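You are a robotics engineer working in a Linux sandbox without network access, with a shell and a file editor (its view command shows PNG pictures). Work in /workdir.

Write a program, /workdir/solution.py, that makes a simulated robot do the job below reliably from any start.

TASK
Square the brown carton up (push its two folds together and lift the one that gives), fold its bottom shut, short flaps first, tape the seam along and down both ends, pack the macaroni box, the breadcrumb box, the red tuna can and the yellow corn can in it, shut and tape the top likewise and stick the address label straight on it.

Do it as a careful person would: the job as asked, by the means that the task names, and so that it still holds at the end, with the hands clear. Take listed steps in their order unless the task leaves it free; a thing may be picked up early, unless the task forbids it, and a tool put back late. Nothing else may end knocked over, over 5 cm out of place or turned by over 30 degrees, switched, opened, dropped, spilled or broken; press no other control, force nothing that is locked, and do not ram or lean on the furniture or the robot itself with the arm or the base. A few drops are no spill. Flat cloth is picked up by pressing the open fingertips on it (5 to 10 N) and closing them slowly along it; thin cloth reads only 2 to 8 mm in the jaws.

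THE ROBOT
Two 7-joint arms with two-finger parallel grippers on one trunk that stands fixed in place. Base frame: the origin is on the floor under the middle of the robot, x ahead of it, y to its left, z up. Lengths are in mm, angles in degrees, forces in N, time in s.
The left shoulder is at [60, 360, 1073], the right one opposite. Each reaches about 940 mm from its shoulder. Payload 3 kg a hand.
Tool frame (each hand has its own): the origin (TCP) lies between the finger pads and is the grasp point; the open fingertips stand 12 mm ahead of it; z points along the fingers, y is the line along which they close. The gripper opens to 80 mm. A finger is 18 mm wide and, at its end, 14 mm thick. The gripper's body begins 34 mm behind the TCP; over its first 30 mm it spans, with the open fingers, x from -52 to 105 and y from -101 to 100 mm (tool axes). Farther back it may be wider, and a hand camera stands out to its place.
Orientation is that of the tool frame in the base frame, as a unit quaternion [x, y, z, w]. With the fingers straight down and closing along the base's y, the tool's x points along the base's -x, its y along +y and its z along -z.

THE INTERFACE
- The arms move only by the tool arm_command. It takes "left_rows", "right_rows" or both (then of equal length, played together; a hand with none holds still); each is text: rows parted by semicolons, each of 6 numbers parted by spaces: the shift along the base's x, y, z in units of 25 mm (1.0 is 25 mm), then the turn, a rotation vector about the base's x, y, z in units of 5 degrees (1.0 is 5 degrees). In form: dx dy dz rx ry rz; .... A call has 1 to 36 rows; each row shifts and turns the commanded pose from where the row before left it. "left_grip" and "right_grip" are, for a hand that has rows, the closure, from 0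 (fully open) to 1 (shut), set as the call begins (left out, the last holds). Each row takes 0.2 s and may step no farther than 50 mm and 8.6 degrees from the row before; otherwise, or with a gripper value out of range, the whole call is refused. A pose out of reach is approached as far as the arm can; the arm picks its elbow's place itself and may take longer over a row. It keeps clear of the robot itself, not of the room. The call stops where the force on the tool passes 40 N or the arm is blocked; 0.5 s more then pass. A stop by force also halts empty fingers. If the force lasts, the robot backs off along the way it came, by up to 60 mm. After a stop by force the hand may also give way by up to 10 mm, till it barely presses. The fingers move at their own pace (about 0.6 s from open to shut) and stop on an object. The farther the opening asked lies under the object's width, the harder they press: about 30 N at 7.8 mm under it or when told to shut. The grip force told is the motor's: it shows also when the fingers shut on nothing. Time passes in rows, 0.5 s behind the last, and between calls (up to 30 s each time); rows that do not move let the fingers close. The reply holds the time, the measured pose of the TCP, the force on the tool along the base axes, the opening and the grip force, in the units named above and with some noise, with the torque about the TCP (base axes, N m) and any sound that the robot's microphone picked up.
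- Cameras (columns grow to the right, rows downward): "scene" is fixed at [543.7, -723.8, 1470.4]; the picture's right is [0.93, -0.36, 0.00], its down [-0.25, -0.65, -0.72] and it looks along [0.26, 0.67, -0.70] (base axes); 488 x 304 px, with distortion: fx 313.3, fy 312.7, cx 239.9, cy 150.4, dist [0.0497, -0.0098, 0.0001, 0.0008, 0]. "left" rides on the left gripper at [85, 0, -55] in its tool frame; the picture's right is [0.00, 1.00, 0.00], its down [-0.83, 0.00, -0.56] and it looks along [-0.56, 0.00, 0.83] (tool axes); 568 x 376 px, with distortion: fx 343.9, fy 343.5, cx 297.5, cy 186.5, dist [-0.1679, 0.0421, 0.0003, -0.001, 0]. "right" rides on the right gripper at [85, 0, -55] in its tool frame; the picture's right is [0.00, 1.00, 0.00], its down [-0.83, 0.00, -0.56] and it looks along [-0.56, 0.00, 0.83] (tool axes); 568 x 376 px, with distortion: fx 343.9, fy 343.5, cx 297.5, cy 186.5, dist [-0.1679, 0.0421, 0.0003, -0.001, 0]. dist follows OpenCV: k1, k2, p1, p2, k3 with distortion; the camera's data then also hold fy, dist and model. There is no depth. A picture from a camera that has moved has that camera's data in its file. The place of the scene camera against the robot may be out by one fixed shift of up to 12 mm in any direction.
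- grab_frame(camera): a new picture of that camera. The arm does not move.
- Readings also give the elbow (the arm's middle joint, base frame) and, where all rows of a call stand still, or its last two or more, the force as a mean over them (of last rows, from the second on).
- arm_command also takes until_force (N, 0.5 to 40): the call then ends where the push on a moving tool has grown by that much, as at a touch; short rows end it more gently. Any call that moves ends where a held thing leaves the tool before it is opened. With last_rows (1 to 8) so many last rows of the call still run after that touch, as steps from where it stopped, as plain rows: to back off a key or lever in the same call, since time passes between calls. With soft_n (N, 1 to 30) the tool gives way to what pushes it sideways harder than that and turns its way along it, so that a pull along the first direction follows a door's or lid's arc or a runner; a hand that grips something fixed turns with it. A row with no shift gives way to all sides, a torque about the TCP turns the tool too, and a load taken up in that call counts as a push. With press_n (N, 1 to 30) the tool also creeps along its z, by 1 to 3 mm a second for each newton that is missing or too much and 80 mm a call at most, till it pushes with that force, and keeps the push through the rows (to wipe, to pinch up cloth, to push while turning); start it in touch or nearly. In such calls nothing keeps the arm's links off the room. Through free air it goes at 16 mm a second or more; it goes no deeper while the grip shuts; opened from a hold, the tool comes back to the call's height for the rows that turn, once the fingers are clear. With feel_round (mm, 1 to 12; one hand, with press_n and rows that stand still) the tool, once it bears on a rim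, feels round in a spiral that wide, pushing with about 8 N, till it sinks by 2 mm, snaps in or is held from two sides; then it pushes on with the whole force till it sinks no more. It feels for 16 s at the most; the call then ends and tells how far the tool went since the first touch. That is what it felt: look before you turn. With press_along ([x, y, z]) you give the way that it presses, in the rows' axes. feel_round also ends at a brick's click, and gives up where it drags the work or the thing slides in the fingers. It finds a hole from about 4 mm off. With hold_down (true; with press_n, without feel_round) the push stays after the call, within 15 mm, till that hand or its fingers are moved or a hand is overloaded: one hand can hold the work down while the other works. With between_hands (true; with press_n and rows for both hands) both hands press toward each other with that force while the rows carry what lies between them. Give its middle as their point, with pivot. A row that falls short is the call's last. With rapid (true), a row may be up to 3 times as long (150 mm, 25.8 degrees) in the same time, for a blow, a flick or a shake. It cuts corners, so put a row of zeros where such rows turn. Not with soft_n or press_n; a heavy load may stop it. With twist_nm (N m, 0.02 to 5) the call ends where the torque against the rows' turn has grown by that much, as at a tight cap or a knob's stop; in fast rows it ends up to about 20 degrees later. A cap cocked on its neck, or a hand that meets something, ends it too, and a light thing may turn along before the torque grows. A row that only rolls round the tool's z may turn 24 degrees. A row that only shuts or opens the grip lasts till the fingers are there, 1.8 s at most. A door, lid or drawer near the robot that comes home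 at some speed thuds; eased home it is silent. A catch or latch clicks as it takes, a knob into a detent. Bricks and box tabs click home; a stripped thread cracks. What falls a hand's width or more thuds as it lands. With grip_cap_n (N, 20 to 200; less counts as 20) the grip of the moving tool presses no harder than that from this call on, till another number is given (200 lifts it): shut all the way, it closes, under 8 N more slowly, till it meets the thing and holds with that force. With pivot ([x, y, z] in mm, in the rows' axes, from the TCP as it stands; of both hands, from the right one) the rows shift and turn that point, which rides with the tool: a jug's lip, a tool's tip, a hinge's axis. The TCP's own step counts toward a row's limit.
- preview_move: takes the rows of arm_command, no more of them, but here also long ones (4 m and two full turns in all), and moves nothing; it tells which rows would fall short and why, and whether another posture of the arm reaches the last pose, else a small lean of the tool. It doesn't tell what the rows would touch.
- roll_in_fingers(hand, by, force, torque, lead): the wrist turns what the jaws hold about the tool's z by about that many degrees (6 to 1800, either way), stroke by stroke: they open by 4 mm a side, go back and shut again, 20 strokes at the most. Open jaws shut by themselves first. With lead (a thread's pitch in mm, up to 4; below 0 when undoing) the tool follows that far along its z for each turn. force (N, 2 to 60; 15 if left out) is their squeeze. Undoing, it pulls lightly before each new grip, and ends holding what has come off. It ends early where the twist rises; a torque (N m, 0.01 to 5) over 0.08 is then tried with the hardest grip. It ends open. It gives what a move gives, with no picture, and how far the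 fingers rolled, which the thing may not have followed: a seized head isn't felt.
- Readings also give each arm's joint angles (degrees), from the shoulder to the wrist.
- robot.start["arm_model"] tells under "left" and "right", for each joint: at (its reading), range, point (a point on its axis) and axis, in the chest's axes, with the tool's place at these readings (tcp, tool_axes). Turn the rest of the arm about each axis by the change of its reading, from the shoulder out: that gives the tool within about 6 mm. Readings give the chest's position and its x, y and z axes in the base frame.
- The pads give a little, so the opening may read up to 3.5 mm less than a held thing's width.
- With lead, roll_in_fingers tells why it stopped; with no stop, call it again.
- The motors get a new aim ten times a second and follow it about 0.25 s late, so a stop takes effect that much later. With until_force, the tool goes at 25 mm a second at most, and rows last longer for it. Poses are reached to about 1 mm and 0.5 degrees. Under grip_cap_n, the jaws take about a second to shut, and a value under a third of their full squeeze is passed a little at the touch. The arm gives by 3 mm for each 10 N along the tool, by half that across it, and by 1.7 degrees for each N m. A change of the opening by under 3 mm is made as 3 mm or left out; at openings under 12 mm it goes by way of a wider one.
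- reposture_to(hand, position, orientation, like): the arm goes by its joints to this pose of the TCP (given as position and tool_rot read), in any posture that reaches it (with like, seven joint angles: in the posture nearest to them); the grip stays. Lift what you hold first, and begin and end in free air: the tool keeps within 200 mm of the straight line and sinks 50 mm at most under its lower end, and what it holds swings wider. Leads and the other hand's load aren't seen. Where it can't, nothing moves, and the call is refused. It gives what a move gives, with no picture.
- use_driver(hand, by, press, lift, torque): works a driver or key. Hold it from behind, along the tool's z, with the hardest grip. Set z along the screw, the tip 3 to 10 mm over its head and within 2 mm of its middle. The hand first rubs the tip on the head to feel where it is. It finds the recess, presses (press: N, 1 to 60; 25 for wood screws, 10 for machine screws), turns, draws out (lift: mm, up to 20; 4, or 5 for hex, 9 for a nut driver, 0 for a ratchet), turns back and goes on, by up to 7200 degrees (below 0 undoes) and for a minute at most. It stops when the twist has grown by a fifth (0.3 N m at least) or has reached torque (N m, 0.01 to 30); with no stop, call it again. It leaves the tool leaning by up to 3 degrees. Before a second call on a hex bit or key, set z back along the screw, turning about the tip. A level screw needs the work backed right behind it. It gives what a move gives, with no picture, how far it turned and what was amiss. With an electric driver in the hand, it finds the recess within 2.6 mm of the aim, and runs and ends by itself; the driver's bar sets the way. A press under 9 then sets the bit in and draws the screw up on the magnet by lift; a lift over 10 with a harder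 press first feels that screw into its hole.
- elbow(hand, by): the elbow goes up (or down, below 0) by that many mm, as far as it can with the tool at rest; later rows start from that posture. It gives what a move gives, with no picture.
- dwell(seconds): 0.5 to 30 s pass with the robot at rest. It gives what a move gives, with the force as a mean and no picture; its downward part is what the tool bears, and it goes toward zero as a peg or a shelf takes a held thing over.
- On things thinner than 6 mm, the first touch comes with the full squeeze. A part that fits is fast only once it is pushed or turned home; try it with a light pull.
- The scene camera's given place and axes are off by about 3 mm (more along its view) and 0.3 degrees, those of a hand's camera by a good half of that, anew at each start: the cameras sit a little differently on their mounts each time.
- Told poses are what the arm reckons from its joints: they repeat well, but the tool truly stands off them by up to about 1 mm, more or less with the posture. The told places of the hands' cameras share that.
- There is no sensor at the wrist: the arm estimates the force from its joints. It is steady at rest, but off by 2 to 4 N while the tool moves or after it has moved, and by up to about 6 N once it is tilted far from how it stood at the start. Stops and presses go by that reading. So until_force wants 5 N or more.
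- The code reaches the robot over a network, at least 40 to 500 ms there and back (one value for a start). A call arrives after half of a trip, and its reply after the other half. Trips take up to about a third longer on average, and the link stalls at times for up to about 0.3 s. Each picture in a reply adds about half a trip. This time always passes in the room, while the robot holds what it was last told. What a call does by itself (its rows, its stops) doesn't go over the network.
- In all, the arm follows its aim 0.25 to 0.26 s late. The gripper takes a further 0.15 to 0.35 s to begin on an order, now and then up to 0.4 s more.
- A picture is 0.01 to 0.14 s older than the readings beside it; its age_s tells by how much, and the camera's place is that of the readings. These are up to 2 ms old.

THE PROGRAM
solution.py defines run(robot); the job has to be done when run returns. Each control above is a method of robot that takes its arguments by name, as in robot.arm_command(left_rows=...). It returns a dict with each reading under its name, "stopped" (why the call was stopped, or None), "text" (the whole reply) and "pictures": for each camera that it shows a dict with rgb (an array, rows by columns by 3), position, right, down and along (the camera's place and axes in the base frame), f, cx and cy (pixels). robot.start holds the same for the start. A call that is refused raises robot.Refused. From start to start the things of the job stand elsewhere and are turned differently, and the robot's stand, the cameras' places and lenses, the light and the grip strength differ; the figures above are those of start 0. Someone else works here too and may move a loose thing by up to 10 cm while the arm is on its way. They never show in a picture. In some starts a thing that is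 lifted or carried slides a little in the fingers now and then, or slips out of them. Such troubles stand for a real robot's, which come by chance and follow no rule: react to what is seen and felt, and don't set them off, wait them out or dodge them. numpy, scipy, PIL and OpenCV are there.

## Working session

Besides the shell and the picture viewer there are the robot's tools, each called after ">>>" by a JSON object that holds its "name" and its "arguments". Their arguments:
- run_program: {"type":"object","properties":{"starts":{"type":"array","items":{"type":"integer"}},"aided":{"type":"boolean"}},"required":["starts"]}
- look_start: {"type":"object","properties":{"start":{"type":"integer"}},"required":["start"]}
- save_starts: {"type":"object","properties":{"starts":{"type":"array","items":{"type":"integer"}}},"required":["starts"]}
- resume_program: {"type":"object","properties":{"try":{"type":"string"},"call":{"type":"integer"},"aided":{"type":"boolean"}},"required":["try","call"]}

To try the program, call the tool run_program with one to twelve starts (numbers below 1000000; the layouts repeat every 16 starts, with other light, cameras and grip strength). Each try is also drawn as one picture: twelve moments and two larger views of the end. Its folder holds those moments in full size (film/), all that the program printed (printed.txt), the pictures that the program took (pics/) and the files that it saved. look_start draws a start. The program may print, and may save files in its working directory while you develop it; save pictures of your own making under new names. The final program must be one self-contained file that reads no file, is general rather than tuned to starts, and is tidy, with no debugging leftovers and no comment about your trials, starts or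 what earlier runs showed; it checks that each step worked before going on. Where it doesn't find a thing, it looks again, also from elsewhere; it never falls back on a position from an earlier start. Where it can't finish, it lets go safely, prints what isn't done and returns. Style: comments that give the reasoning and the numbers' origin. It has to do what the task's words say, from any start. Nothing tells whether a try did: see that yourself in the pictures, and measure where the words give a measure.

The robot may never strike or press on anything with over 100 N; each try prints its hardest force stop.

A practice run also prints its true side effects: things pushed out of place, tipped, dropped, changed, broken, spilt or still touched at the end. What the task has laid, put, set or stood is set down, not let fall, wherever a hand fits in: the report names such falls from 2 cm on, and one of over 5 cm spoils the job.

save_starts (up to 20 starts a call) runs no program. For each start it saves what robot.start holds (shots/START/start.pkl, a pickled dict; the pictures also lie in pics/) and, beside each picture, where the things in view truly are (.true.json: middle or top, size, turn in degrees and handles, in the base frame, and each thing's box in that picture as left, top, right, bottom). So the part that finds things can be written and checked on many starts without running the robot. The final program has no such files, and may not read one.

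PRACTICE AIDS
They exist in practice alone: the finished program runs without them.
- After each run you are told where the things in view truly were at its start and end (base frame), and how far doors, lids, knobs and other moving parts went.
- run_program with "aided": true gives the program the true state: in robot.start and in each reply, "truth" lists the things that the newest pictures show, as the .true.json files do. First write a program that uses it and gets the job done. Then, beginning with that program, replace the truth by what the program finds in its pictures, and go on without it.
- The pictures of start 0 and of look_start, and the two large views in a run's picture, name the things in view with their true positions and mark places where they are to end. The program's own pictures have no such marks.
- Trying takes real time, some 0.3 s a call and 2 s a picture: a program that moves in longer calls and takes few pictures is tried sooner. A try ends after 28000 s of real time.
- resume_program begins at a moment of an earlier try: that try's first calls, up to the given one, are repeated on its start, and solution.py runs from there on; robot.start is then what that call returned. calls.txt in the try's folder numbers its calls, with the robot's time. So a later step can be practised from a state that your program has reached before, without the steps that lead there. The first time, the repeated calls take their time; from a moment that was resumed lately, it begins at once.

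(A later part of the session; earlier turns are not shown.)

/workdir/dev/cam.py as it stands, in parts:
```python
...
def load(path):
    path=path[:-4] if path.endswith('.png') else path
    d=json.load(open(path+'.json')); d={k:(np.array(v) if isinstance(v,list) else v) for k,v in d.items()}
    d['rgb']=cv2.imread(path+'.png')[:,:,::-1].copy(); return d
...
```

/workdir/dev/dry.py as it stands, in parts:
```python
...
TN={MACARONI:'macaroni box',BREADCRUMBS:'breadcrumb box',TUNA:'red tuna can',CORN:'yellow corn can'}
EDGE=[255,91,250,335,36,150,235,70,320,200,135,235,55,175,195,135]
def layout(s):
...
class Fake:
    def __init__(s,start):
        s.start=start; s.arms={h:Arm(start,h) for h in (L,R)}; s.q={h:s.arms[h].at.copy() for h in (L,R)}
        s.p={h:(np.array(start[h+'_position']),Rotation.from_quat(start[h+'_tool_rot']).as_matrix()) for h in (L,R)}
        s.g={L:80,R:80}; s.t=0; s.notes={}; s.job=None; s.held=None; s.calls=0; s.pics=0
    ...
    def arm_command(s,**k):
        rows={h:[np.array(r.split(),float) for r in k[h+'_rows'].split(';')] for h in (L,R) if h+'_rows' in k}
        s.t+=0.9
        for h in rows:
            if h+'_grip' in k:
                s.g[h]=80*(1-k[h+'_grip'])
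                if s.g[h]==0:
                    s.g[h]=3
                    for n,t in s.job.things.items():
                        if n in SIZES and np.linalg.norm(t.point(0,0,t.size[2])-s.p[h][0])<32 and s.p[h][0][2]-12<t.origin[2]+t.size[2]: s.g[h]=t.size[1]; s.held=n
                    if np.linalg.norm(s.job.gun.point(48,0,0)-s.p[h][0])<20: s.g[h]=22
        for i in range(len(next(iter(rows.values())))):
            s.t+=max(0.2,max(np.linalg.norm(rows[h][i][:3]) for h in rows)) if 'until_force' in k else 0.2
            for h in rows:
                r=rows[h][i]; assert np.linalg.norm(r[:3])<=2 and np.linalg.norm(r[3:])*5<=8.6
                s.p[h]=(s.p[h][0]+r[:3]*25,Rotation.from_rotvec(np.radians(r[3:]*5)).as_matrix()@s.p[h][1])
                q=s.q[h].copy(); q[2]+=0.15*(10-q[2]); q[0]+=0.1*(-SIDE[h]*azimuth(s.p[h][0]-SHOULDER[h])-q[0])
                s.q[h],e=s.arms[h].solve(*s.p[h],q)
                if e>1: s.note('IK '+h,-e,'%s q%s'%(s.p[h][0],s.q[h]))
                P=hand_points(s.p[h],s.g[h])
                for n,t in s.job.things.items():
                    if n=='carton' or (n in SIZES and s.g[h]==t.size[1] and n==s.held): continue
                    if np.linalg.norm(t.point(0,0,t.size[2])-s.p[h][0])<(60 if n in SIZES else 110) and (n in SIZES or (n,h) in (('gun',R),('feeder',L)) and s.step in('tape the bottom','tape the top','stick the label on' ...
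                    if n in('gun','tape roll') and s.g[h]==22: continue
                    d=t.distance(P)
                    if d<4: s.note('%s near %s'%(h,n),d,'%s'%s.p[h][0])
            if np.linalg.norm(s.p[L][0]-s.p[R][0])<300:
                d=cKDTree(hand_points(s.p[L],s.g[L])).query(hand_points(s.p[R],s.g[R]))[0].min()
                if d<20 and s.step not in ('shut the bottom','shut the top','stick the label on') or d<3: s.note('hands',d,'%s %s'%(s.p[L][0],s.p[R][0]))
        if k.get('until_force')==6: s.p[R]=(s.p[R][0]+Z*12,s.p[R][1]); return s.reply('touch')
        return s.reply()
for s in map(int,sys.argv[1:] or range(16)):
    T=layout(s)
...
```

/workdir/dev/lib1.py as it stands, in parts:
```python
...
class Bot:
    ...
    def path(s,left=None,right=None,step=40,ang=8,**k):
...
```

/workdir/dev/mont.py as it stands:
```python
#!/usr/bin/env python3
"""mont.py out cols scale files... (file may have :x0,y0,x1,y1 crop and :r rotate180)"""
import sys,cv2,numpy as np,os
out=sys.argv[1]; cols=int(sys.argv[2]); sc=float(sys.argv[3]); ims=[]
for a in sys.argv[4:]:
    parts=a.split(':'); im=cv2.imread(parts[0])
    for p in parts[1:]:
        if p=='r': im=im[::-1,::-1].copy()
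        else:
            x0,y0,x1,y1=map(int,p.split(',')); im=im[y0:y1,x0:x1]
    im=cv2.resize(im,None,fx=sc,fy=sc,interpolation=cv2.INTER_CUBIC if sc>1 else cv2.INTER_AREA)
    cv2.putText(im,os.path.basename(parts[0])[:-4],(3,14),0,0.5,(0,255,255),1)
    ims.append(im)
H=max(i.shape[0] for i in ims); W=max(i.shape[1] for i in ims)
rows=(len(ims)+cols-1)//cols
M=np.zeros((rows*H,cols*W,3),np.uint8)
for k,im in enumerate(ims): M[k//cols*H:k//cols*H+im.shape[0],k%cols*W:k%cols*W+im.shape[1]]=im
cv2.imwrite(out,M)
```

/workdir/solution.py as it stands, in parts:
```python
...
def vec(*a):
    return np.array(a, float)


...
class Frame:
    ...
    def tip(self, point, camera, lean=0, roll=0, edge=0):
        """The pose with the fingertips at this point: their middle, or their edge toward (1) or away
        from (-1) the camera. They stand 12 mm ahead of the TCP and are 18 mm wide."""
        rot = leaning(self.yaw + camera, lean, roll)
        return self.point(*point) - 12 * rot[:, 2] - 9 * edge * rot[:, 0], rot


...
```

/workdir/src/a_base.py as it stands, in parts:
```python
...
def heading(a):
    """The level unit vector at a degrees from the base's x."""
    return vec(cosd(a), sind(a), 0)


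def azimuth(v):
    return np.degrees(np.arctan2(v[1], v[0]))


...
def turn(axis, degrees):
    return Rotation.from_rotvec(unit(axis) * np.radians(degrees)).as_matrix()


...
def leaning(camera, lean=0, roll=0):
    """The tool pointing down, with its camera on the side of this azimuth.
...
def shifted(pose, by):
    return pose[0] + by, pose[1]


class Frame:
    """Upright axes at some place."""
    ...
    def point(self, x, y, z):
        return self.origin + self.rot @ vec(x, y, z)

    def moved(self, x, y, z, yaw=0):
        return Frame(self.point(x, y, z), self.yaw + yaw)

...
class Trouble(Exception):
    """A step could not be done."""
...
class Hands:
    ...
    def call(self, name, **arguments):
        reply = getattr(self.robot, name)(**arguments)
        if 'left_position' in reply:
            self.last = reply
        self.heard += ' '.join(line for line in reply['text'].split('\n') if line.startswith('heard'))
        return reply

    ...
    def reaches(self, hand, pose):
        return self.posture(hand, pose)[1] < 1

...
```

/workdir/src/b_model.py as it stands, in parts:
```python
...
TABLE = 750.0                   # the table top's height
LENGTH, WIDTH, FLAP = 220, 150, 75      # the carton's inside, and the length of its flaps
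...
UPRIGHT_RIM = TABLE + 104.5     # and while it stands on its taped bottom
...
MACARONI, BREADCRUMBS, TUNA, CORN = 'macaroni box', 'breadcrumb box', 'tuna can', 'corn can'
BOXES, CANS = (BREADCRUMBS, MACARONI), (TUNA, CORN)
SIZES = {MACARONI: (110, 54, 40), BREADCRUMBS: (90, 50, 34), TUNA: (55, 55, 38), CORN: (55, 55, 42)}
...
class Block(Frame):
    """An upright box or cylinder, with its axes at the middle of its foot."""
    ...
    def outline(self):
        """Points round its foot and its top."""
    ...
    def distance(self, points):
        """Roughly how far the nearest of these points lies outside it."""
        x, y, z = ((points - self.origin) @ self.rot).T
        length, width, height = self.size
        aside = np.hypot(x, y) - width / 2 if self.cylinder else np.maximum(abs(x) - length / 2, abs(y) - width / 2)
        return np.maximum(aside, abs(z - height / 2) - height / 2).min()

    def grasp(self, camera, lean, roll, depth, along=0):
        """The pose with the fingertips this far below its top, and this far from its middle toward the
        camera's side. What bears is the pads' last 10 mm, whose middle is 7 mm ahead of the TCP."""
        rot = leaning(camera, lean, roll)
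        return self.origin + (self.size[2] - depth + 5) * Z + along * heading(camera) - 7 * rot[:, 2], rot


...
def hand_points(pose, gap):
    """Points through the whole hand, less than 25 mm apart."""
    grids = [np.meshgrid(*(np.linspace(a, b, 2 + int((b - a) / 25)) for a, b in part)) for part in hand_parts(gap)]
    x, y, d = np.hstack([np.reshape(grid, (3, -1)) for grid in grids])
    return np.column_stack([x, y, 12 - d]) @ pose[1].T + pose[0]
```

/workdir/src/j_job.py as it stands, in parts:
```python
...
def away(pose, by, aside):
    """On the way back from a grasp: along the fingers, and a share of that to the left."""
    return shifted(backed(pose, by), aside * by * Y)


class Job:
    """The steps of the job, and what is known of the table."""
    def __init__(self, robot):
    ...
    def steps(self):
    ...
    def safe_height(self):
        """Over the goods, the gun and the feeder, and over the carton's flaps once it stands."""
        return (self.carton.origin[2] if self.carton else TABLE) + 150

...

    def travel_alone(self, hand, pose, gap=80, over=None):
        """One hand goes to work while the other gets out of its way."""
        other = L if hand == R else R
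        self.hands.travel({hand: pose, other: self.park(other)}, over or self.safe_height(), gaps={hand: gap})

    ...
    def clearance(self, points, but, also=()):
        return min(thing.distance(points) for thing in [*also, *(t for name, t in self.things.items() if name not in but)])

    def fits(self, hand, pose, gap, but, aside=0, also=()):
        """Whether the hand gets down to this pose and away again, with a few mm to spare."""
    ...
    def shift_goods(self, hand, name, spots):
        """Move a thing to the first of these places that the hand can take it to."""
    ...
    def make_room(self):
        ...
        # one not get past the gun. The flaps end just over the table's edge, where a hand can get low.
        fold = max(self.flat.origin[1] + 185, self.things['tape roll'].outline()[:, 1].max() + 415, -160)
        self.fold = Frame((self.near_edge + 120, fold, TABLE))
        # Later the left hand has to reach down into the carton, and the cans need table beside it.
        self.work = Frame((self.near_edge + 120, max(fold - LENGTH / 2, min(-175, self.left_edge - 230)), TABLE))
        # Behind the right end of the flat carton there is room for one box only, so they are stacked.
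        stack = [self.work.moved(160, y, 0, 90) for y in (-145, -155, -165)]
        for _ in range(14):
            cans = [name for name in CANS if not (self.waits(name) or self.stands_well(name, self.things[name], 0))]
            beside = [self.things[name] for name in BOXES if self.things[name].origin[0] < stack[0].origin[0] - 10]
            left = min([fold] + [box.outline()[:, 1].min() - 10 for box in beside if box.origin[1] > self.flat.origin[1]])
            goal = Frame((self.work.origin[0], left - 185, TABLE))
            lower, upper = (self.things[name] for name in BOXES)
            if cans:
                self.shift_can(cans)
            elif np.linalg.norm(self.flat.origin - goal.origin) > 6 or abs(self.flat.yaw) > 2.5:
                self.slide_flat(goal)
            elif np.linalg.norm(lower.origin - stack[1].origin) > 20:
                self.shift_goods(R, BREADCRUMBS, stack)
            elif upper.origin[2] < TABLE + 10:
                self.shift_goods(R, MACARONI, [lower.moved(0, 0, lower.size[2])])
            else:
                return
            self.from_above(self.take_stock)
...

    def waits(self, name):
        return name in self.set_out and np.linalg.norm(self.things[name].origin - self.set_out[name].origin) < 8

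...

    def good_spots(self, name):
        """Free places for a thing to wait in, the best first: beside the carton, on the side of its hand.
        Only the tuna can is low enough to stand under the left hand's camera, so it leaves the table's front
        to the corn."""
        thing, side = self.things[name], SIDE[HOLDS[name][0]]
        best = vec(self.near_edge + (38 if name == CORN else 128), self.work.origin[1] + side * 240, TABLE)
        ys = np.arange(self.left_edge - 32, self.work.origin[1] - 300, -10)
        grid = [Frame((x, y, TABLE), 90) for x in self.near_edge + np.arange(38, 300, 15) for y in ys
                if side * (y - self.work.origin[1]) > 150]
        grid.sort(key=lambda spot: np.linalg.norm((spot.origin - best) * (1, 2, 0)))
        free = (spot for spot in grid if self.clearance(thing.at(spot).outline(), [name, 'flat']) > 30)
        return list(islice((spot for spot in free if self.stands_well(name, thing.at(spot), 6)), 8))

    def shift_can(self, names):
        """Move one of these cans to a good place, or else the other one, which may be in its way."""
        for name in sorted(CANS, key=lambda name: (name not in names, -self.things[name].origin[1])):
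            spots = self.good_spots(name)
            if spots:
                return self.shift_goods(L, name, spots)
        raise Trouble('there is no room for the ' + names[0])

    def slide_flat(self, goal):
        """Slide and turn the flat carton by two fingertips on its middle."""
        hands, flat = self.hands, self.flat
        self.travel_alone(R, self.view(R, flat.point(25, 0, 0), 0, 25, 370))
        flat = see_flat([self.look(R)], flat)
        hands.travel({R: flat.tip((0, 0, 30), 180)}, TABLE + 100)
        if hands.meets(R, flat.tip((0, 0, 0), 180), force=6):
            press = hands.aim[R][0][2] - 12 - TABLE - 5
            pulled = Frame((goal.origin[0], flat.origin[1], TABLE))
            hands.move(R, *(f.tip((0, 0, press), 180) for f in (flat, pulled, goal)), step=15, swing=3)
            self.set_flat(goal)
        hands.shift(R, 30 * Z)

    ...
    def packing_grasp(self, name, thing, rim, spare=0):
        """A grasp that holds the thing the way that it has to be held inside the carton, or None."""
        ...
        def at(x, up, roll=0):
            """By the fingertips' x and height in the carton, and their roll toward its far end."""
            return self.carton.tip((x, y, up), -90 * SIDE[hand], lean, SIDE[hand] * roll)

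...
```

```bash
cd /workdir; python3 - <<'E'
import re
s=open('src/j_job.py').read()
s=s.replace("def travel_alone(self, hand, pose, gap=80, over=None):","def travel_alone(self, hand, pose, gap=80):").replace("over or self.safe_height(), gaps={hand: gap})","self.safe_height(), gaps={hand: gap})")
open('src/j_job.py','w').write(s)
d=open('dev/dry.py').read()
head=d[:d.index("for s in map(int,sys.argv")]
head=head.replace("""                if s.g[h]==0:
                    s.g[h]=3
                    for n,t in s.job.things.items():
                        if n in SIZES and np.linalg.norm(t.point(0,0,t.size[2])-s.p[h][0])<32 and s.p[h][0][2]-12<t.origin[2]+t.size[2]: s.g[h]=t.size[1]; s.held=n
""","""                if s.held and s.hh==h:
                    t=W[s.held]; p0,r0=s.at; dr=s.p[h][1]@r0.T; o=s.p[h][0]+dr@(t.origin-p0)
                    W[s.held]=t.at(Frame(o,azimuth(dr@t.rot[:,0]))); s.held=None
                if s.g[h]==0:
                    s.g[h]=3
                    for n,t in W.items():
                        if np.linalg.norm(t.point(0,0,t.size[2])-s.p[h][0])<32 and s.p[h][0][2]-12<t.origin[2]+t.size[2]: s.g[h]=t.size[1]; s.held=n; s.hh=h; s.at=s.p[h]
""").replace("if n=='carton' or","if n in('carton','flat') or n.startswith('flaps') or").replace("def __init__(s,start):","Refused=type('Refused',(Exception,),{})\n    def __init__(s,start):")
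tail='''
def one(s,move=None,verbose=True):
    """move: (name, phase 0 room/1 pack, azimuth, length)"""
    global W,see_table,see_flat,see_goods,see_gun,see_label,see_carton,see_tube,see_gun_in_hand,shows_tape,area_inside
    T=layout(s)
    W={n:Block(Frame(vec(*T[TN[n]]['centre'])-Z*SIZES[n][2]/2,T[TN[n]]['yaw']),SIZES[n],n in CANS) for n in SIZES}
    def see_table(v): return 548.,EDGE[s]
    def see_flat(v,g=None):
        t=T['brown carton']; return g or Frame((t['centre'][0],t['centre'][1],TABLE),t['yaw']+90).moved(0,-75,0)
    def see_goods(v,n,g=None): return W[n]
    def see_gun(v,g=None): t=T['red tape gun']; return g or Frame(t['handles'][0],t['yaw'])
    def see_label(v,g=None): t=T['address label']; return g or Frame(t['centre'],t['yaw']+90).moved(-57,0,0)
    def see_carton(v,g,*f): g.shear=0; return g
    see_tube=see_carton
    def see_gun_in_hand(v,p): return np.zeros(3),np.eye(3)
    def shows_tape(*a): return True
    def area_inside(*a): return 9999
    Job.look=lambda j,h: j.hands.call('grab_frame',camera=h)
    f=Fake(pickle.load(open(f'shots/{s}/start.pkl','rb'))); job=f.job=Job(f); acts=[]; todo=[move] if move else []
    def wrap(n):
        o=getattr(job,n)
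        def w(*a,**k):
            nm=a[1] if n!='pull_nearer' else a[0]
            r=o(*a,**k)
            if n=='pull_nearer' and job.pulled: W[nm]=job.things[nm]=job.pulled
            acts.append('%s %s >%s'%(n[:4],nm[:4],job.things[nm].origin[:2])); return r
        setattr(job,n,w)
    wrap('shift_goods'); wrap('pull_nearer')
    ost=job.still_there
    def st(h,n):
        fr=sys._getframe(1)
        if fr.f_code.co_name=='pull_nearer':
            job.pulled=None
            if f.g[h]==80 and np.linalg.norm(job.things[n].origin-fr.f_locals['thing'].origin)>1: W[n]=job.things[n]
        if todo and todo[0][0]==n and todo[0][1]==bool(job.carton):
            _,_,a,l=todo.pop(); t=W[n].at(Frame(W[n].origin+l*heading(a),W[n].yaw)); o=t.outline()
            others=[th for k,th in job.things.items() if k!=n and not k.startswith('flaps') and not(k=='flat' and job.carton)]
            if min(th.distance(o) for th in others)<5 or o[:,0].min()<548 or o[:,1].max()>EDGE[s] or o[:,0].max()>1000: raise KeyError
            acts.append('MOVED %s>%s'%(W[n].origin[:2],t.origin[:2])); W[n]=t
        return ost(h,n)
    job.still_there=st
    osl=job.slide_flat
    def sl(goal):
        a=job.flat; p=Frame((goal.origin[0],a.origin[1],TABLE)); d={}
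        for u,v in ((a,p),(p,goal)):
            for t in np.linspace(0,1,8):
                B=job.things['flat'].at(Frame(u.origin+t*(v.origin-u.origin),u.yaw+t*(v.yaw-u.yaw)))
                for n,th in job.things.items():
                    if n!='flat': d[n]=min(d.get(n,99),B.distance(th.outline()))
        acts.append('slide %s y%.0f %s'%((goal.origin-a.origin)[:2],a.yaw,{n[:4]:int(x) for n,x in d.items() if x<6} or '')); osl(goal)
    job.slide_flat=sl
    ok=True; t0=time.process_time()
    for i,(name,step) in enumerate(job.steps()):
        f.step=name
        if move and i in (1,2,3,4,5,6,7,8):
            job.carton=job.work.moved(0,0,UPRIGHT_RIM-TABLE); job.things.pop('flat',0); continue
        if move and i>12: break
        try: step()
        except Trouble as e: acts.append('FAILED %s: %s'%(name,e)); ok=False; break
        except KeyError:
            if move: return None
            raise
    if todo: return None
    if verbose or not ok: print('layout',s,move or '','t%.0f'%f.t,f.calls,f.pics,'cpu%.0f'%(time.process_time()-t0),'work',job.work.origin[:2],'; '.join(acts),flush=True)
    if verbose:
        for k,(v,x) in f.notes.items(): print('    ',*k,'%.0f'%v,x)
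    return ok
import time
if __name__=='__main__':
    for s in map(int,sys.argv[1:] or range(16)): one(s)
'''
open('dev/dry.py','w').write(head+tail)
E
(python3 dev/dry.py 0 1 2 3 4 5 6 7 > /tmp/d0.txt 2>&1 & python3 dev/dry.py 8 9 10 11 12 13 14 15 > /tmp/d1.txt 2>&1; wait); cat /tmp/d0.txt /tmp/d1.txt | cut -c1-260
```

```text
layout 0  t811 327 65 cpu5 work [ 668. -130.] shif corn >[586. 113.]; slide [-47.   2.] y-2 ; pull brea >[ 854. -339.]; shif brea >[ 828. -275.]; shif maca >[ 828. -275.]
layout 1  t831 340 68 cpu5 work [ 668. -175.] shif tuna >[676.  59.]; shif corn >[586.  59.]; slide [-55.   5.] y0 ; pull brea >[ 846. -394.]; shif brea >[ 828. -320.]; shif maca >[ 828. -320.]
layout 2  t773 306 60 cpu4 work [ 668. -138.] slide [-41.   0.] y16 {'maca': 1}; shif brea >[ 828. -283.]; shif maca >[ 828. -283.]
     pack_corn/pick:192 left near feeder 4 [762. 116. 792.]
layout 3  t813 329 66 cpu8 work [668. -23.] slide [-55.   2.] y0 ; pull brea >[ 865. -211.]; pull brea >[ 831. -220.]; shif brea >[ 828. -168.]; pull maca >[860. -19.]; shif maca >[ 828. -168.]
     make_room/pull_nearer:269 left near macaroni box -3 [858. -12. 802.]
     pack_tuna/pick:192 left near feeder 3 [688. 279. 787.]
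layout 4  t822 333 66 cpu5 work [ 668. -194.] shif tuna >[676.   4.]; shif corn >[586.   4.]; slide [-55.  52.] y0 ; shif brea >[ 828. -349.]; shif maca >[ 828. -349.]
     make_room/shift_goods:231 left near tuna can 3 [676.   1. 781.]
     make_room/shift_goods:231 right near macaroni box 4 [ 829. -346.  779.]
layout 5  t828 335 67 cpu6 work [ 668. -175.] shif tuna >[721.  68.]; slide [-55.   2.] y0 ; pull brea >[ 874. -292.]; shif brea >[ 828. -320.]; pull maca >[ 873. -156.]; shif maca >[ 828. -320.]
     make_room/pull_nearer:269 right near macaroni box -2 [ 871. -153.  802.]
layout 6  t800 316 62 cpu5 work [ 668. -128.] slide [-15.   0.] y17 ; shif brea >[ 828. -273.]; pull maca >[ 863. -148.]; shif maca >[ 828. -273.]
     make_room/shift_goods:231 right near breadcrumb box 1 [ 829. -276.  779.]
layout 7  t839 341 68 cpu5 work [ 668. -175.] shif corn >[586.  38.]; shif tuna >[676.  38.]; slide [-64.  44.] y-2 {'tape': 0}; shif brea >[ 828. -320.]; pull maca >[ 861. -189.]; shif maca >[ 828. -320.]
     stand_upright/quarter_turn:425 left near feeder 3 [701. -68. 891.]
layout 8  t260 185 44 cpu3 work [668. -46.] shif tuna >[631. 218.]; shif tuna >[631. 218.]; shif tuna >[631. 218.]; shif tuna >[631. 218.]; shif tuna >[631. 218.]; shif tuna >[631. 218.]; shif tuna >[631. 218.]; shif tuna >[631. 218.]; shif tuna >[631. 218.]; 
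     make_room/pick:192 left near feeder 3 [649. 137. 782.]
     make_room/pick:194 left near feeder 3 [649. 137. 790.]
layout 9  t798 326 65 cpu5 work [ 668. -175.] shif tuna >[736.  48.]; slide [-55.  37.] y0 {'brea': 2}; shif brea >[ 828. -320.]; pull maca >[ 852. -188.]; shif maca >[ 828. -320.]
     make_room/shift_goods:231 right near breadcrumb box -8 [ 828. -318.  780.]
     square_up/square_up:374 left near corn can 2 [660. -52. 763.]
layout 10  t835 341 68 cpu5 work [ 668. -173.] shif tuna >[706.  83.]; shif corn >[586.  63.]; slide [-55.   2.] y0 ; shif brea >[ 828. -318.]; pull maca >[ 855. -117.]; shif maca >[ 828. -318.]
     make_room/shift_goods:231 left near tuna can 0 [706.  83. 782.]
     make_room/pick:192 right near macaroni box 4 [ 913. -216.  779.]
layout 11  t784 313 62 cpu5 work [ 668. -123.] slide [-55.   2.] y0 ; shif brea >[ 828. -268.]; pull maca >[ 871. -144.]; shif maca >[ 828. -268.]
layout 12  t827 335 67 cpu6 work [ 668. -175.] shif tuna >[586.  23.]; slide [-65.  27.] y19 {'brea': 3}; pull brea >[ 864. -364.]; shif brea >[ 828. -320.]; pull maca >[ 864. -192.]; shif maca >[ 828. -320.]
     make_room/shift_goods:231 left near corn can 3 [586.  23. 782.]
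layout 13  t824 335 67 cpu6 work [ 668. -144.] shif corn >[586. 113.]; slide [-57.  41.] y-5 {'tape': 0}; pull brea >[ 848. -275.]; shif brea >[ 828. -289.]; pull maca >[ 854. -114.]; shif maca >[ 828. -289.]
layout 14  t812 327 65 cpu5 work [ 668. -175.] shif corn >[691.  63.]; slide [-55.   2.] y0 ; shif brea >[ 828. -320.]; pull maca >[ 835. -194.]; shif maca >[ 828. -320.]
     make_room/shift_goods:231 right near breadcrumb box 2 [ 829. -323.  779.]
     pack_corn/pick:192 left near feeder 4 [691.  64. 792.]
layout 15  t834 335 67 cpu5 work [ 668. -175.] shif tuna >[646.  63.]; slide [-24.   0.] y-15 ; pull brea >[ 849. -284.]; shif brea >[ 828. -320.]; pull maca >[ 849. -145.]; shif maca >[ 828. -320.]
     pack_corn/pick:192 left near feeder 4 [736.  48. 792.]
```

```bash
cd /workdir; cat > /tmp/t.py <<'E'
import sys; sys.argv=['x']; sys.path.insert(0,'/workdir/dev')
import dry
from dry import *
o=Job.shift_can
def sc(j,names):
    print(names,{n:t.origin[:2] for n,t in j.things.items()},'feeder yaw',j.things['feeder'].yaw,j.left_edge,j.work.origin,[ (n,[s.origin[:2] for s in j.good_spots(n)]) for n in CANS])
    N.append(1)
    if len(N)>2: raise Trouble('x')
    return o(j,names)
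N=[]
Job.shift_can=sc
dry.one(8)
E
python3 /tmp/t.py | cut -c1-900; ls runs | tail -8; ls shots/8/pics
```

```text
['tuna can', 'corn can'] {'flat': array([ 701., -123.]), 'macaroni box': array([913., -88.]), 'breadcrumb box': array([ 882., -182.]), 'tuna can': array([649., 137.]), 'corn can': array([915., 127.]), 'gun': array([ 752., -452.]), 'tape roll': array([ 778., -406.]), 'feeder': array([770., 239.])} feeder yaw 16.0 320 [668. -46. 750.] [('tuna can', [array([631., 218.]), array([616., 208.]), array([601., 198.]), array([601., 188.]), array([616., 218.]), array([601., 208.]), array([631., 228.]), array([601., 178.])]), ('corn can', [array([586., 198.]), array([586., 208.]), array([601., 208.]), array([586., 218.]), array([601., 218.]), array([616., 218.]), array([586., 228.]), array([601., 228.])])]
['corn can'] {'flat': array([ 701., -123.]), 'macaroni box': array([913., -88.]), 'breadcrumb box': array([ 882., -182.]), 'tuna can': array([631., 218.]), 'corn can': array([915., 127.]), 'gun': array([ 752., -452.]), 'tape roll': array([ 778., -406.]), 'feeder': array([770., 239.])} feeder yaw 16.0 320 [668. -46. 750.] [('tuna can', [array([631., 218.]), array([616., 208.]), array([601., 198.]), array([601., 188.]), array([616., 218.]), array([601., 208.]), array([631., 228.]), array([601., 178.])]), ('corn can', [])]
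['corn can'] {'flat': array([ 701., -123.]), 'macaroni box': array([913., -88.]), 'breadcrumb box': array([ 882., -182.]), 'tuna can': array([631., 218.]), 'corn can': array([915., 127.]), 'gun': array([ 752., -452.]), 'tape roll': array([ 778., -406.]), 'feeder': array([770., 239.])} feeder yaw 16.0 320 [668. -46. 750.] [('tuna can', [array([631., 218.]), array([616., 208.]), array([601., 198.]), array([601., 188.]), array([616., 218.]), array([601., 208.]), array([631., 228.]), array([601., 178.])]), ('corn can', [])]
layout 8  t42 29 8 cpu1 work [668. -46.] shif tuna >[631. 218.]; shif tuna >[631. 218.]; FAILED make room for the carton: x
     make_room/pick:192 left near feeder 3 [649. 137. 782.]
     make_room/pick:194 left near feeder 3 [649. 137. 790.]
038_start12
039_start0
039_start15
039_start2
039_start4
039_start7
039_start8
040_start0
000_left.json
000_left.png
000_left.true.json
000_right.json
000_right.png
000_right.true.json
000_scene.json
000_scene.png
000_scene.true.json
```

```bash
cd /workdir; python3 dev/mont.py /tmp/m.png 2 1.5 shots/8/pics/000_scene.png shots/8/pics/000_left.png; grep -h "^SEE goods \(tuna\|corn\)" runs/039_start8/log.txt | cut -c1-70 | head -24
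```

```text
SEE goods tuna [646.9 135.2 750. ] y-11.6  q1.00/1.00/41 ERR [-2.1 -1.
SEE goods corn [913.2 126.7 750. ] y10.9  q1.00/1.00/50 ERR [-1.8 -0.3
SEE goods tuna [648.4 137.8 750. ] y-11.5  q1.00/1.00/88 ERR [-0.6  0.
SEE goods tuna [626.9 239.6 750. ] y5.0  q1.00/1.00/46 ERR [-2.1 -0.4 
SEE goods corn [913.3 126.9 750. ] y11.1  q0.98/1.00/50 ERR [-1.7 -0.1
SEE goods tuna [628.7 240.3 750. ] y4.0  q1.00/1.00/88 ERR [-0.3  0.3 
SEE goods tuna [626.9 240.5 750. ] y0.5  q1.00/1.00/44 ERR [-2.1 -0.5 
SEE goods corn [913.6 127.4 750. ] y11.4  q1.00/1.00/50 ERR [-1.4  0.4
SEE goods tuna [628.5 240.8 750. ] y3.1  q1.00/1.00/88 ERR [-0.5 -0.2 
SEE goods tuna [627.1 239.2 750. ] y-2.9  q1.00/1.00/45 ERR [-1.9 -0.8
SEE goods corn [913.8 126.8 750. ] y15.2  q1.00/1.00/51 ERR [-1.2 -0.2
SEE goods tuna [628.9 240.6 750. ] y-6.1  q1.00/1.00/88 ERR [-0.1  0.6
SEE goods tuna [625.7 240.2 750. ] y11.7  q1.00/1.00/46 ERR [-2.3 -0.8
SEE goods corn [913.1 127.2 750. ] y11.7  q0.98/1.00/50 ERR [-1.9  0.2
SEE goods tuna [625.5 240.  750. ] y11.2  q1.00/1.00/102 ERR [-2.5 -1.
SEE goods corn [913.6 127.2 750. ] y8.9  q1.00/1.00/82 ERR [-1.4  0.2 
SEE goods tuna [627.5 241.6 750. ] y12.3  q1.00/1.00/86 ERR [-0.5  0.6
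SEE goods tuna [628.  238.7 750. ] y7.4  q1.00/1.00/46 ERR [-2.  -0.3 
SEE goods corn [913.4 126.9 750. ] y8.5  q1.00/1.00/50 ERR [-1.6 -0.1 
SEE goods tuna [629.4 240.1 750. ] y5.6  q1.00/1.00/86 ERR [-0.6  1.1 
SEE goods tuna [628.4 239.5 750. ] y1.2  q1.00/1.00/44 ERR [-1.6 -0.5 
SEE goods corn [913.1 126.8 750. ] y8.3  q1.00/1.00/51 ERR [-1.9 -0.2 
SEE goods tuna [630.  240.6 750. ] y2.4  q1.00/1.00/88 ERR [0.  0.6 0.
SEE goods tuna [626.1 239.  750. ] y-3.2  q1.00/1.00/45 ERR [-1.9 -1. 
```

View /tmp/m.png

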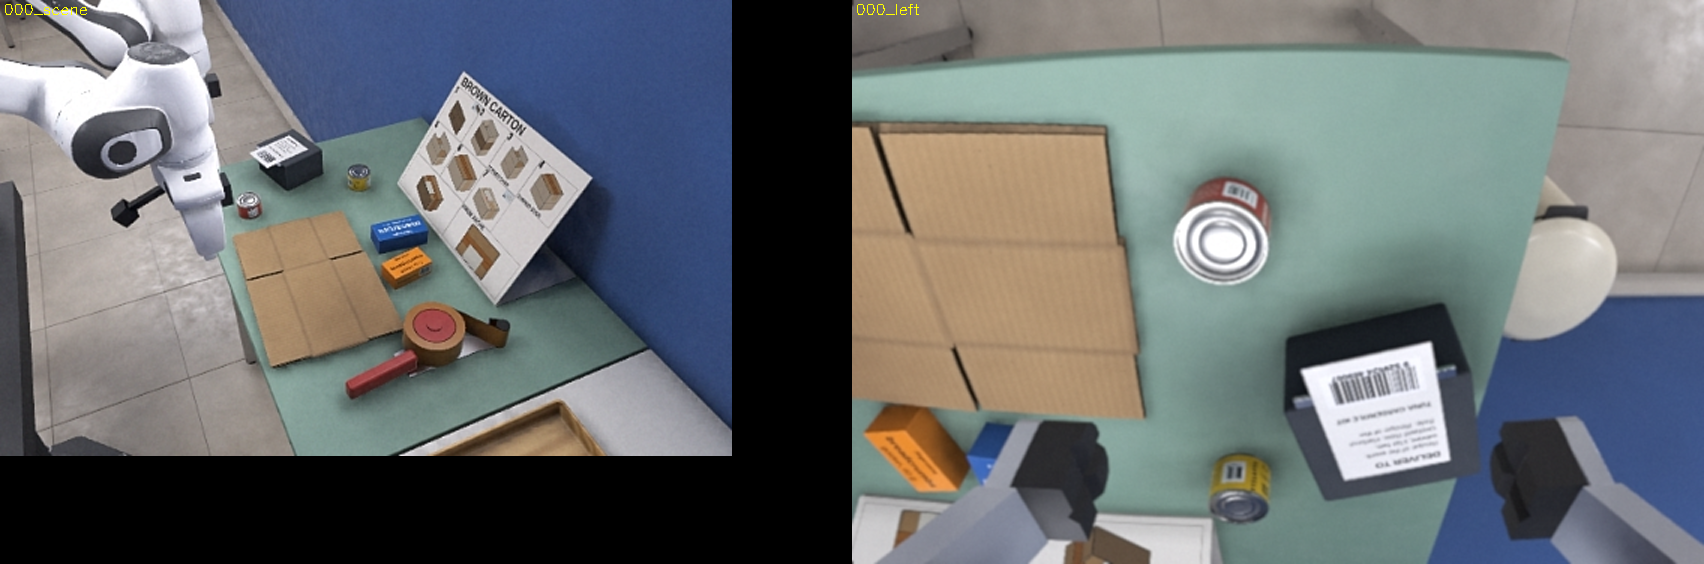

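```bash
cd /workdir; python3 - <<'E'
s=open('src/j_job.py').read()
a=s.index("            cans = [name for name in CANS if not (self.waits(name)")
b=s.index("            beside = [")
s=s[:a]+"            can = self.can_to_move()\n"+s[b:]
s=s.replace("""            if cans:
                self.shift_can(cans)
""","""            if can:
                self.shift_goods(L, *can)
""")
a=s.index("    def waits(self, name):"); b=s.index("    def good_spots")
s=s[:a]+'''    def can_to_move(self):
        """A can that has to move, and places for it. One that has no good place yet may wait for its turn."""
        for name in sorted(CANS, key=lambda name: -self.things[name].origin[1]):
            can = self.things[name]
            waits = name in self.set_out and np.linalg.norm(can.origin - self.set_out[name].origin) < 8
            if not waits and not self.stands_well(name, can, 0):
                spots = self.good_spots(name)
                if spots:
                    return name, spots
                if self.in_the_way(can, 0):
                    raise Trouble('there is no room for the ' + name)

    def in_the_way(self, can, spare):
        """Of the wall that swings over the left fold in squaring, or of the hand that pushes there."""
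        return (can.origin[1] < self.work.origin[1] + LENGTH / 2 + 80 + spare or
                can.distance(hand_points(self.fold.tip((-8, 0, 1), 90, -1.5, edge=-1), 48)) < 4 + spare / 2)

    def stands_well(self, name, thing, spare):
        """Whether a thing can stay where it is until it is taken for packing."""
        if not self.carton and self.in_the_way(thing, spare):
            return False
        rim = self.carton or self.work.moved(0, 0, UPRIGHT_RIM - TABLE)
        return bool(self.packing_grasp(name, thing, rim, 6 + spare))

'''+s[b:]
a=s.index("    def shift_can(self"); b=s.index("    def slide_flat")
s=s[:a]+s[b:]
open('src/j_job.py','w').write(s)
E
python3 dev/dry.py 8 | cut -c1-400
cat > dev/dry2.py <<'E'
"""dry2.py name phase layouts...: dry runs with a displaced thing"""
import sys; a=sys.argv[1:]; sys.argv=['x']; sys.path.insert(0,'/workdir/dev')
import dry
name={'t':dry.TUNA,'c':dry.CORN,'m':dry.MACARONI,'b':dry.BREADCRUMBS}[a[0]]
for s in map(int,a[2:]):
    r=[dry.one(s,(name,int(a[1]),az,90),False) for az in range(0,360,30)]
    print('layout',s,''.join({None:'.',True:'o',False:'X'}[x] for x in r),flush=True)
E
(timeout 560 python3 dev/dry2.py t 1 0 1 2 3 4 5 6 7 > /tmp/d0.txt 2>&1 & timeout 560 python3 dev/dry2.py t 1 8 9 10 11 12 13 14 15 > /tmp/d1.txt 2>&1; wait); cat /tmp/d0.txt /tmp/d1.txt | sed 's/work.*MOVED/MOVED/' | cut -c1-220
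```

```text
layout 8  t24 16 5 cpu0 work [668. -46.] shif tuna >[631. 218.]; FAILED make room for the carton: there is no room for the corn can
     make_room/pick:192 left near feeder 3 [649. 137. 782.]
     make_room/pick:194 left near feeder 3 [649. 137. 790.]
layout 0 .o...ooooo..
layout 1 ('tuna can', 1, 300, 90) t213 116 30 cpu2 MOVED [676.  59.]>[721. -19.]; FAILED pack the tuna can: the tuna can is out of reach
layout 1 ........ooXo
layout 2 o.......oooo
layout 3 ........ooo.
layout 4 ('tuna can', 1, 240, 90) t205 109 28 cpu1 MOVED [676.   4.]>[631. -74.]; FAILED pack the tuna can: the tuna can is out of reach
layout 4 ('tuna can', 1, 300, 90) t205 109 28 cpu2 MOVED [676.   4.]>[721. -74.]; FAILED pack the tuna can: the tuna can is out of reach
layout 4 ........X.Xo
layout 5 ('tuna can', 1, 270, 90) t202 110 29 cpu2 MOVED [721.  68.]>[721. -22.]; FAILED pack the tuna can: the tuna can is out of reach
layout 5 ........oX..
layout 6 ('tuna can', 1, 240, 90) t175 91 24 cpu2 MOVED [783.  64.]>[738. -14.]; FAILED pack the tuna can: the tuna can is out of reach
layout 6 ('tuna can', 1, 300, 90) t175 91 24 cpu2 MOVED [783.  64.]>[828. -14.]; FAILED pack the tuna can: the tuna can is out of reach
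layout 6 ...o.oooX.X.
layout 7 ............
layout 8 ............
layout 9 ('tuna can', 1, 330, 90) t180 102 27 cpu2 MOVED [736.  48.]>[814.   3.]; FAILED pack the tuna can: the tuna can is out of reach
layout 9 ..oo...ooooX
layout 10 ('tuna can', 1, 300, 90) t210 116 30 cpu2 MOVED [706.  83.]>[751.   5.]; FAILED pack the tuna can: the tuna can is out of reach
layout 10 ........ooX.
layout 11 o..o.....ooo
layout 12 ('tuna can', 1, 300, 90) t210 111 29 cpu3 MOVED [586.  23.]>[631. -55.]; FAILED pack the tuna can: the tuna can is out of reach
layout 12 ..........X.
layout 13 ('tuna can', 1, 240, 90) t205 111 29 cpu2 MOVED [650.  51.]>[605. -27.]; FAILED pack the tuna can: the tuna can is out of reach
layout 13 ('tuna can', 1, 300, 90) t205 111 29 cpu2 MOVED [650.  51.]>[695. -27.]; FAILED pack the tuna can: the tuna can is out of reach
layout 13 oooo....X.Xo
layout 14 ..oo.....oo.
layout 15 ........ooo.
```

```bash
cd /workdir; python3 - <<'E'
s=open('src/j_job.py').read()
a=s.index("        return (can.origin[1] < self.work.origin[1] + LENGTH / 2 + 80"); b=s.index("    def stands_well")
s=s[:a]+'''        x, y, _ = can.origin - self.work.origin
        return (x < 170 and y < LENGTH / 2 + 80 + spare or
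                can.distance(hand_points(self.fold.tip((-8, 0, 1), 90, -1.5, edge=-1), 48)) < 4 + spare / 2)

'''+s[b:]
open('src/j_job.py','w').write(s)
E
python3 dev/dry.py 8 | cut -c1-400
cat > /tmp/t.py <<'E'
import sys; a=sys.argv[1:]; sys.argv=['x']; sys.path.insert(0,'/workdir/dev')
import dry
from dry import *
o=Job.pull_nearer
def pn(j,name,hand):
    if name==TUNA and j.carton:
        t=j.things[name]
        print({n:t.origin[:2] for n,t in j.things.items()},[s.origin[:2] for s in j.good_spots(name)])
        for lean in (0,-15,-30,12,24):
            row=[]
            for cam in (90,105,75,120,60,150,30,180,0,-30,210):
                pose=t.grasp(cam,lean,0,18); why=''
                for p in (pose, away(pose, 30, 0), away(pose, 90, 0), shifted(away(pose, 90, 0), 50 * Z)):
                    P=hand_points(p,71)
                    if P[:,2].min()<TABLE+2: why+='T'
                    for n,th in j.things.items():
                        if n!=name and th.distance(P)<3: why+=n[:2]+n[-1]
                    if why: break
                if not j.hands.reaches(L,pose): why+='IK'
                row.append('%d:%s'%(cam,why or 'OK'))
            print(lean,*row)
    return o(j,name,hand)
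Job.pull_nearer=pn
dry.one(int(a[0]),(TUNA,1,int(a[1]),90),False)
E
python3 /tmp/t.py 1 300 | cut -c1-700;python3 /tmp/t.py 4 240 | cut -c1-700
```

```text
layout 8  t65 44 13 cpu3 work [668. -46.] shif tuna >[631. 218.]; pull corn >[885. 144.]; pull corn >[822. 128.]; pull corn >[759. 111.]; pull corn >[694. 111.]; FAILED make room for the carton: found no way to move the corn can
     make_room/pick:192 left near feeder 3 [649. 137. 782.]
     make_room/pick:194 left near feeder 3 [649. 137. 790.]
     make_room/pull_nearer:269 left near feeder 1 [759. 111. 803.]
{'tuna can': array([721., -19.]), 'corn can': array([586.,  59.]), 'gun': array([ 752., -678.]), 'tape roll': array([ 778., -632.]), 'feeder': array([863.,  -5.]), 'carton': array([ 668., -175.]), 'flaps at 15': array([ 668., -175.]), 'flaps at 30': array([ 668., -175.]), 'flaps at 45': array([ 668., -175.])} [array([676.,  59.]), array([691.,  59.]), array([676.,  49.]), array([706.,  59.]), array([691.,  49.]), array([706.,  49.]), array([721.,  59.]), array([676.,  39.])]
0 90:ferfl0fl5 105:ferfl0fl5 75:ferfl0fl5 120:ferfl5fl0fl5 60:ferfl5fl0fl5 150:fercanfl5fl0fl5 30:fercanfl5fl0fl5 180:canfl5fl0fl5 0:fercanfl5fl0fl5 -30:fercanfl5fl0fl5 210:canfl5fl0fl5
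-15 90:fer 105:ferfl5 75:ferfl5 120:ferfl0fl5 60:ferfl5 150:canfl5fl0fl5 30:fercanfl5fl0fl5 180:canfl5fl0fl5 0:fercanfl5fl0fl5IK -30:fercanfl5fl0fl5IK 210:canfl5fl0fl5
-30 90:fer 105:fer 75:fer 120:fer 60:fer 150:concanfl5fl0fl5 30:fercanfl5IK 180:canfl5fl0fl5 0:fercanfl5fl0fl5IK -30:fercanfl5fl0fl5IK 210:canfl5fl0fl5
12 90:fercanfl5fl0fl5 105:fercanfl5fl0fl5 75:fercanfl5fl0fl5 120:fercanfl5fl0fl5 60:fercanfl5fl0fl5 150:fercanfl5fl0fl5IK 30:canfl5fl0fl5 180:canfl5fl0fl5 0:canfl5fl0fl5 -30:canfl5fl0fl5 210:canfl5fl0fl5
24 90:fercanfl5fl0fl5IK 105:fercanfl5fl0fl5IK 75:fercanfl5fl0fl5 120:fercanfl5fl0fl5IK 60:fercanfl5fl0fl5 150:fercanfl5fl0fl5IK 30:canfl5fl0fl5 180:fercanfl5fl0fl5IK 0:canfl5fl0fl5 -30:canfl5fl0fl5 210:fercanfl0fl5IK
layout 1 ('tuna can', 1, 300, 90) t213 116 30 cpu2 work [ 668. -175.] shif tuna >[676.  59.]; shif corn >[586.  59.]; slide [-55.   5.] y0 ; pull brea >[ 846. -394.]; shif brea >[ 828. -320.]; shif maca >[ 828. -320.]; MOVED [676.  59.]>[721. -19.]; FAILED pack the tuna can: the tuna can is out of reach
{'tuna can': array([631., -74.]), 'corn can': array([586.,   4.]), 'gun': array([ 752., -726.]), 'tape roll': array([ 778., -680.]), 'feeder': array([863., -55.]), 'carton': array([ 668., -194.]), 'flaps at 15': array([ 668., -194.]), 'flaps at 30': array([ 668., -194.]), 'flaps at 45': array([ 668., -194.])} [array([676.,   4.]), array([691.,   4.]), array([706.,   4.]), array([721.,   4.]), array([676.,  -6.]), array([691.,  -6.]), array([706.,  -6.]), array([721.,  -6.])]
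0 90:canfl5fl0fl5 105:canfl5fl0fl5 75:canfl5fl0fl5 120:canfl5fl0fl5 60:canfl5fl0fl5 150:canfl5fl0fl5 30:canfl5fl0fl5 180:canfl5fl0fl5 0:canfl5fl0fl5 -30:canfl5fl0fl5 210:canfl5fl0fl5
-15 90:confl5fl0fl5 105:concanfl5fl0fl5 75:canfl5fl0fl5 120:concanfl5fl0fl5 60:canfl5fl0fl5 150:concanfl5fl0fl5 30:canfl5fl0fl5 180:canfl5fl0fl5 0:canfl5fl0fl5 -30:canfl5fl0fl5 210:canfl5fl0fl5
-30 90:con 105:confl5 75:fl5 120:concanfl0fl5 60:canfl5fl0fl5 150:concanfl5fl0fl5 30:canfl5fl0fl5 180:canfl5fl0fl5 0:canfl5fl0fl5IK -30:canfl5fl0fl5IK 210:canfl5fl0fl5
12 90:canfl5fl0fl5 105:canfl5fl0fl5 75:canfl5fl0fl5 120:canfl5fl0fl5 60:canfl5fl0fl5 150:canfl5fl0fl5 30:canfl5fl0fl5 180:canfl5fl0fl5 0:canfl5fl0fl5 -30:canfl5fl0fl5 210:canfl5fl0fl5
24 90:canfl5fl0fl5 105:canfl5fl0fl5 75:canfl5fl0fl5 120:canfl5fl0fl5 60:canfl5fl0fl5 150:canfl5fl0fl5IK 30:canfl5fl0fl5 180:canfl5fl0fl5 0:canfl5fl0fl5 -30:canfl5fl0fl5 210:canfl5fl0fl5
layout 4 ('tuna can', 1, 240, 90) t205 109 28 cpu2 work [ 668. -194.] shif tuna >[676.   4.]; shif corn >[586.   4.]; slide [-55.  52.] y0 ; shif brea >[ 828. -349.]; shif maca >[ 828. -349.]; MOVED [676.   4.]>[631. -74.]; FAILED pack the tuna can: the tuna can is out of reach
```

```bash
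cd /workdir; cat > /tmp/t.py <<'E'
import sys; a=sys.argv[1:]; sys.argv=['x']; sys.path.insert(0,'/workdir/dev')
import dry
from dry import *
o=Job.pull_nearer
def pn(j,name,hand):
    if name==TUNA and j.carton:
        t=j.things[name]; ok=[]
        for cam,lean,roll in product(range(0,360,15),(-45,-35,-25,-15,-5,5,15,30,45,60,75),(0,-15,15,-30,30,-45,45)):
            rot=leaning(cam,lean,roll); c=rot@vec(-9*np.sign(round(rot[2,0],2)),-14*np.sign(round(rot[2,1],2)),12)
            pose=(t.point(0,0,38)-c,rot)
            if j.fits(L,pose,0,[name]): ok.append((cam,lean,roll,int(j.clearance(hand_points(pose,0),[name]))))
        print('   ',len(ok),sorted(ok,key=lambda x:(abs(x[2]),-x[3]))[:9])
        raise Trouble('x')
    return o(j,name,hand)
Job.pull_nearer=pn
for x in a:
    s,az=map(int,x.split(':')); dry.one(s,(TUNA,1,az,90),False)
E
(python3 /tmp/t.py 1:300 4:240 4:300 5:270 6:240 6:300 >/tmp/d0.txt & python3 /tmp/t.py 9:330 10:300 12:300 13:240 13:300 > /tmp/d1.txt; wait); cat /tmp/d0.txt /tmp/d1.txt | sed 's/t2.*MOVED//; s/t1.*MOVED//; s/FAILED.*//' | cut -c1-250
```

```text
    19 [(300, 75, 0, 6), (120, -35, 0, 4), (105, -35, -15, 14), (90, -35, -15, 9), (120, -35, -15, 9), (75, -35, -15, 8), (90, -25, -15, 6), (75, -25, -15, 5), (315, 60, -15, 4)]
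layout 1 ('tuna can', 1, 300, 90)  [676.  59.]>[721. -19.]; 
    0 []
layout 4 ('tuna can', 1, 240, 90)  [676.   4.]>[631. -74.]; 
    1 [(90, -45, -30, 5)]
layout 4 ('tuna can', 1, 300, 90)  [676.   4.]>[721. -74.]; 
    6 [(105, -35, -15, 12), (90, -35, -15, 9), (90, -25, -15, 3), (105, -35, -30, 11), (105, -45, -30, 8), (90, -25, -30, 3)]
layout 5 ('tuna can', 1, 270, 90)  [721.  68.]>[721. -22.]; 
    1 [(75, -45, -30, 5)]
layout 6 ('tuna can', 1, 240, 90)  [783.  64.]>[738. -14.]; 
    0 []
layout 6 ('tuna can', 1, 300, 90)  [783.  64.]>[828. -14.]; 
    55 [(120, -25, -15, 14), (105, -25, -15, 12), (105, -15, -15, 12), (285, 15, 15, 12), (300, 30, 15, 11), (30, 5, -15, 10), (60, 5, -15, 10), (75, 5, -15, 9), (45, 5, -15, 8)]
layout 9 ('tuna can', 1, 330, 90)  [736.  48.]>[814.   3.]; 
    25 [(90, -15, 0, 3), (120, -25, -15, 14), (105, -25, -15, 12), (90, -15, -15, 10), (105, -35, -15, 8), (105, -15, -15, 8), (120, -35, -15, 8), (90, -25, -15, 5), (105, -35, -30, 19)]
layout 10 ('tuna can', 1, 300, 90)  [706.  83.]>[751.   5.]; 
    0 []
layout 12 ('tuna can', 1, 300, 90)  [586.  23.]>[631. -55.]; 
    0 []
layout 13 ('tuna can', 1, 240, 90)  [650.  51.]>[605. -27.]; 
    1 [(255, 75, 15, 4)]
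layout 13 ('tuna can', 1, 300, 90)  [650.  51.]>[695. -27.]; 
```

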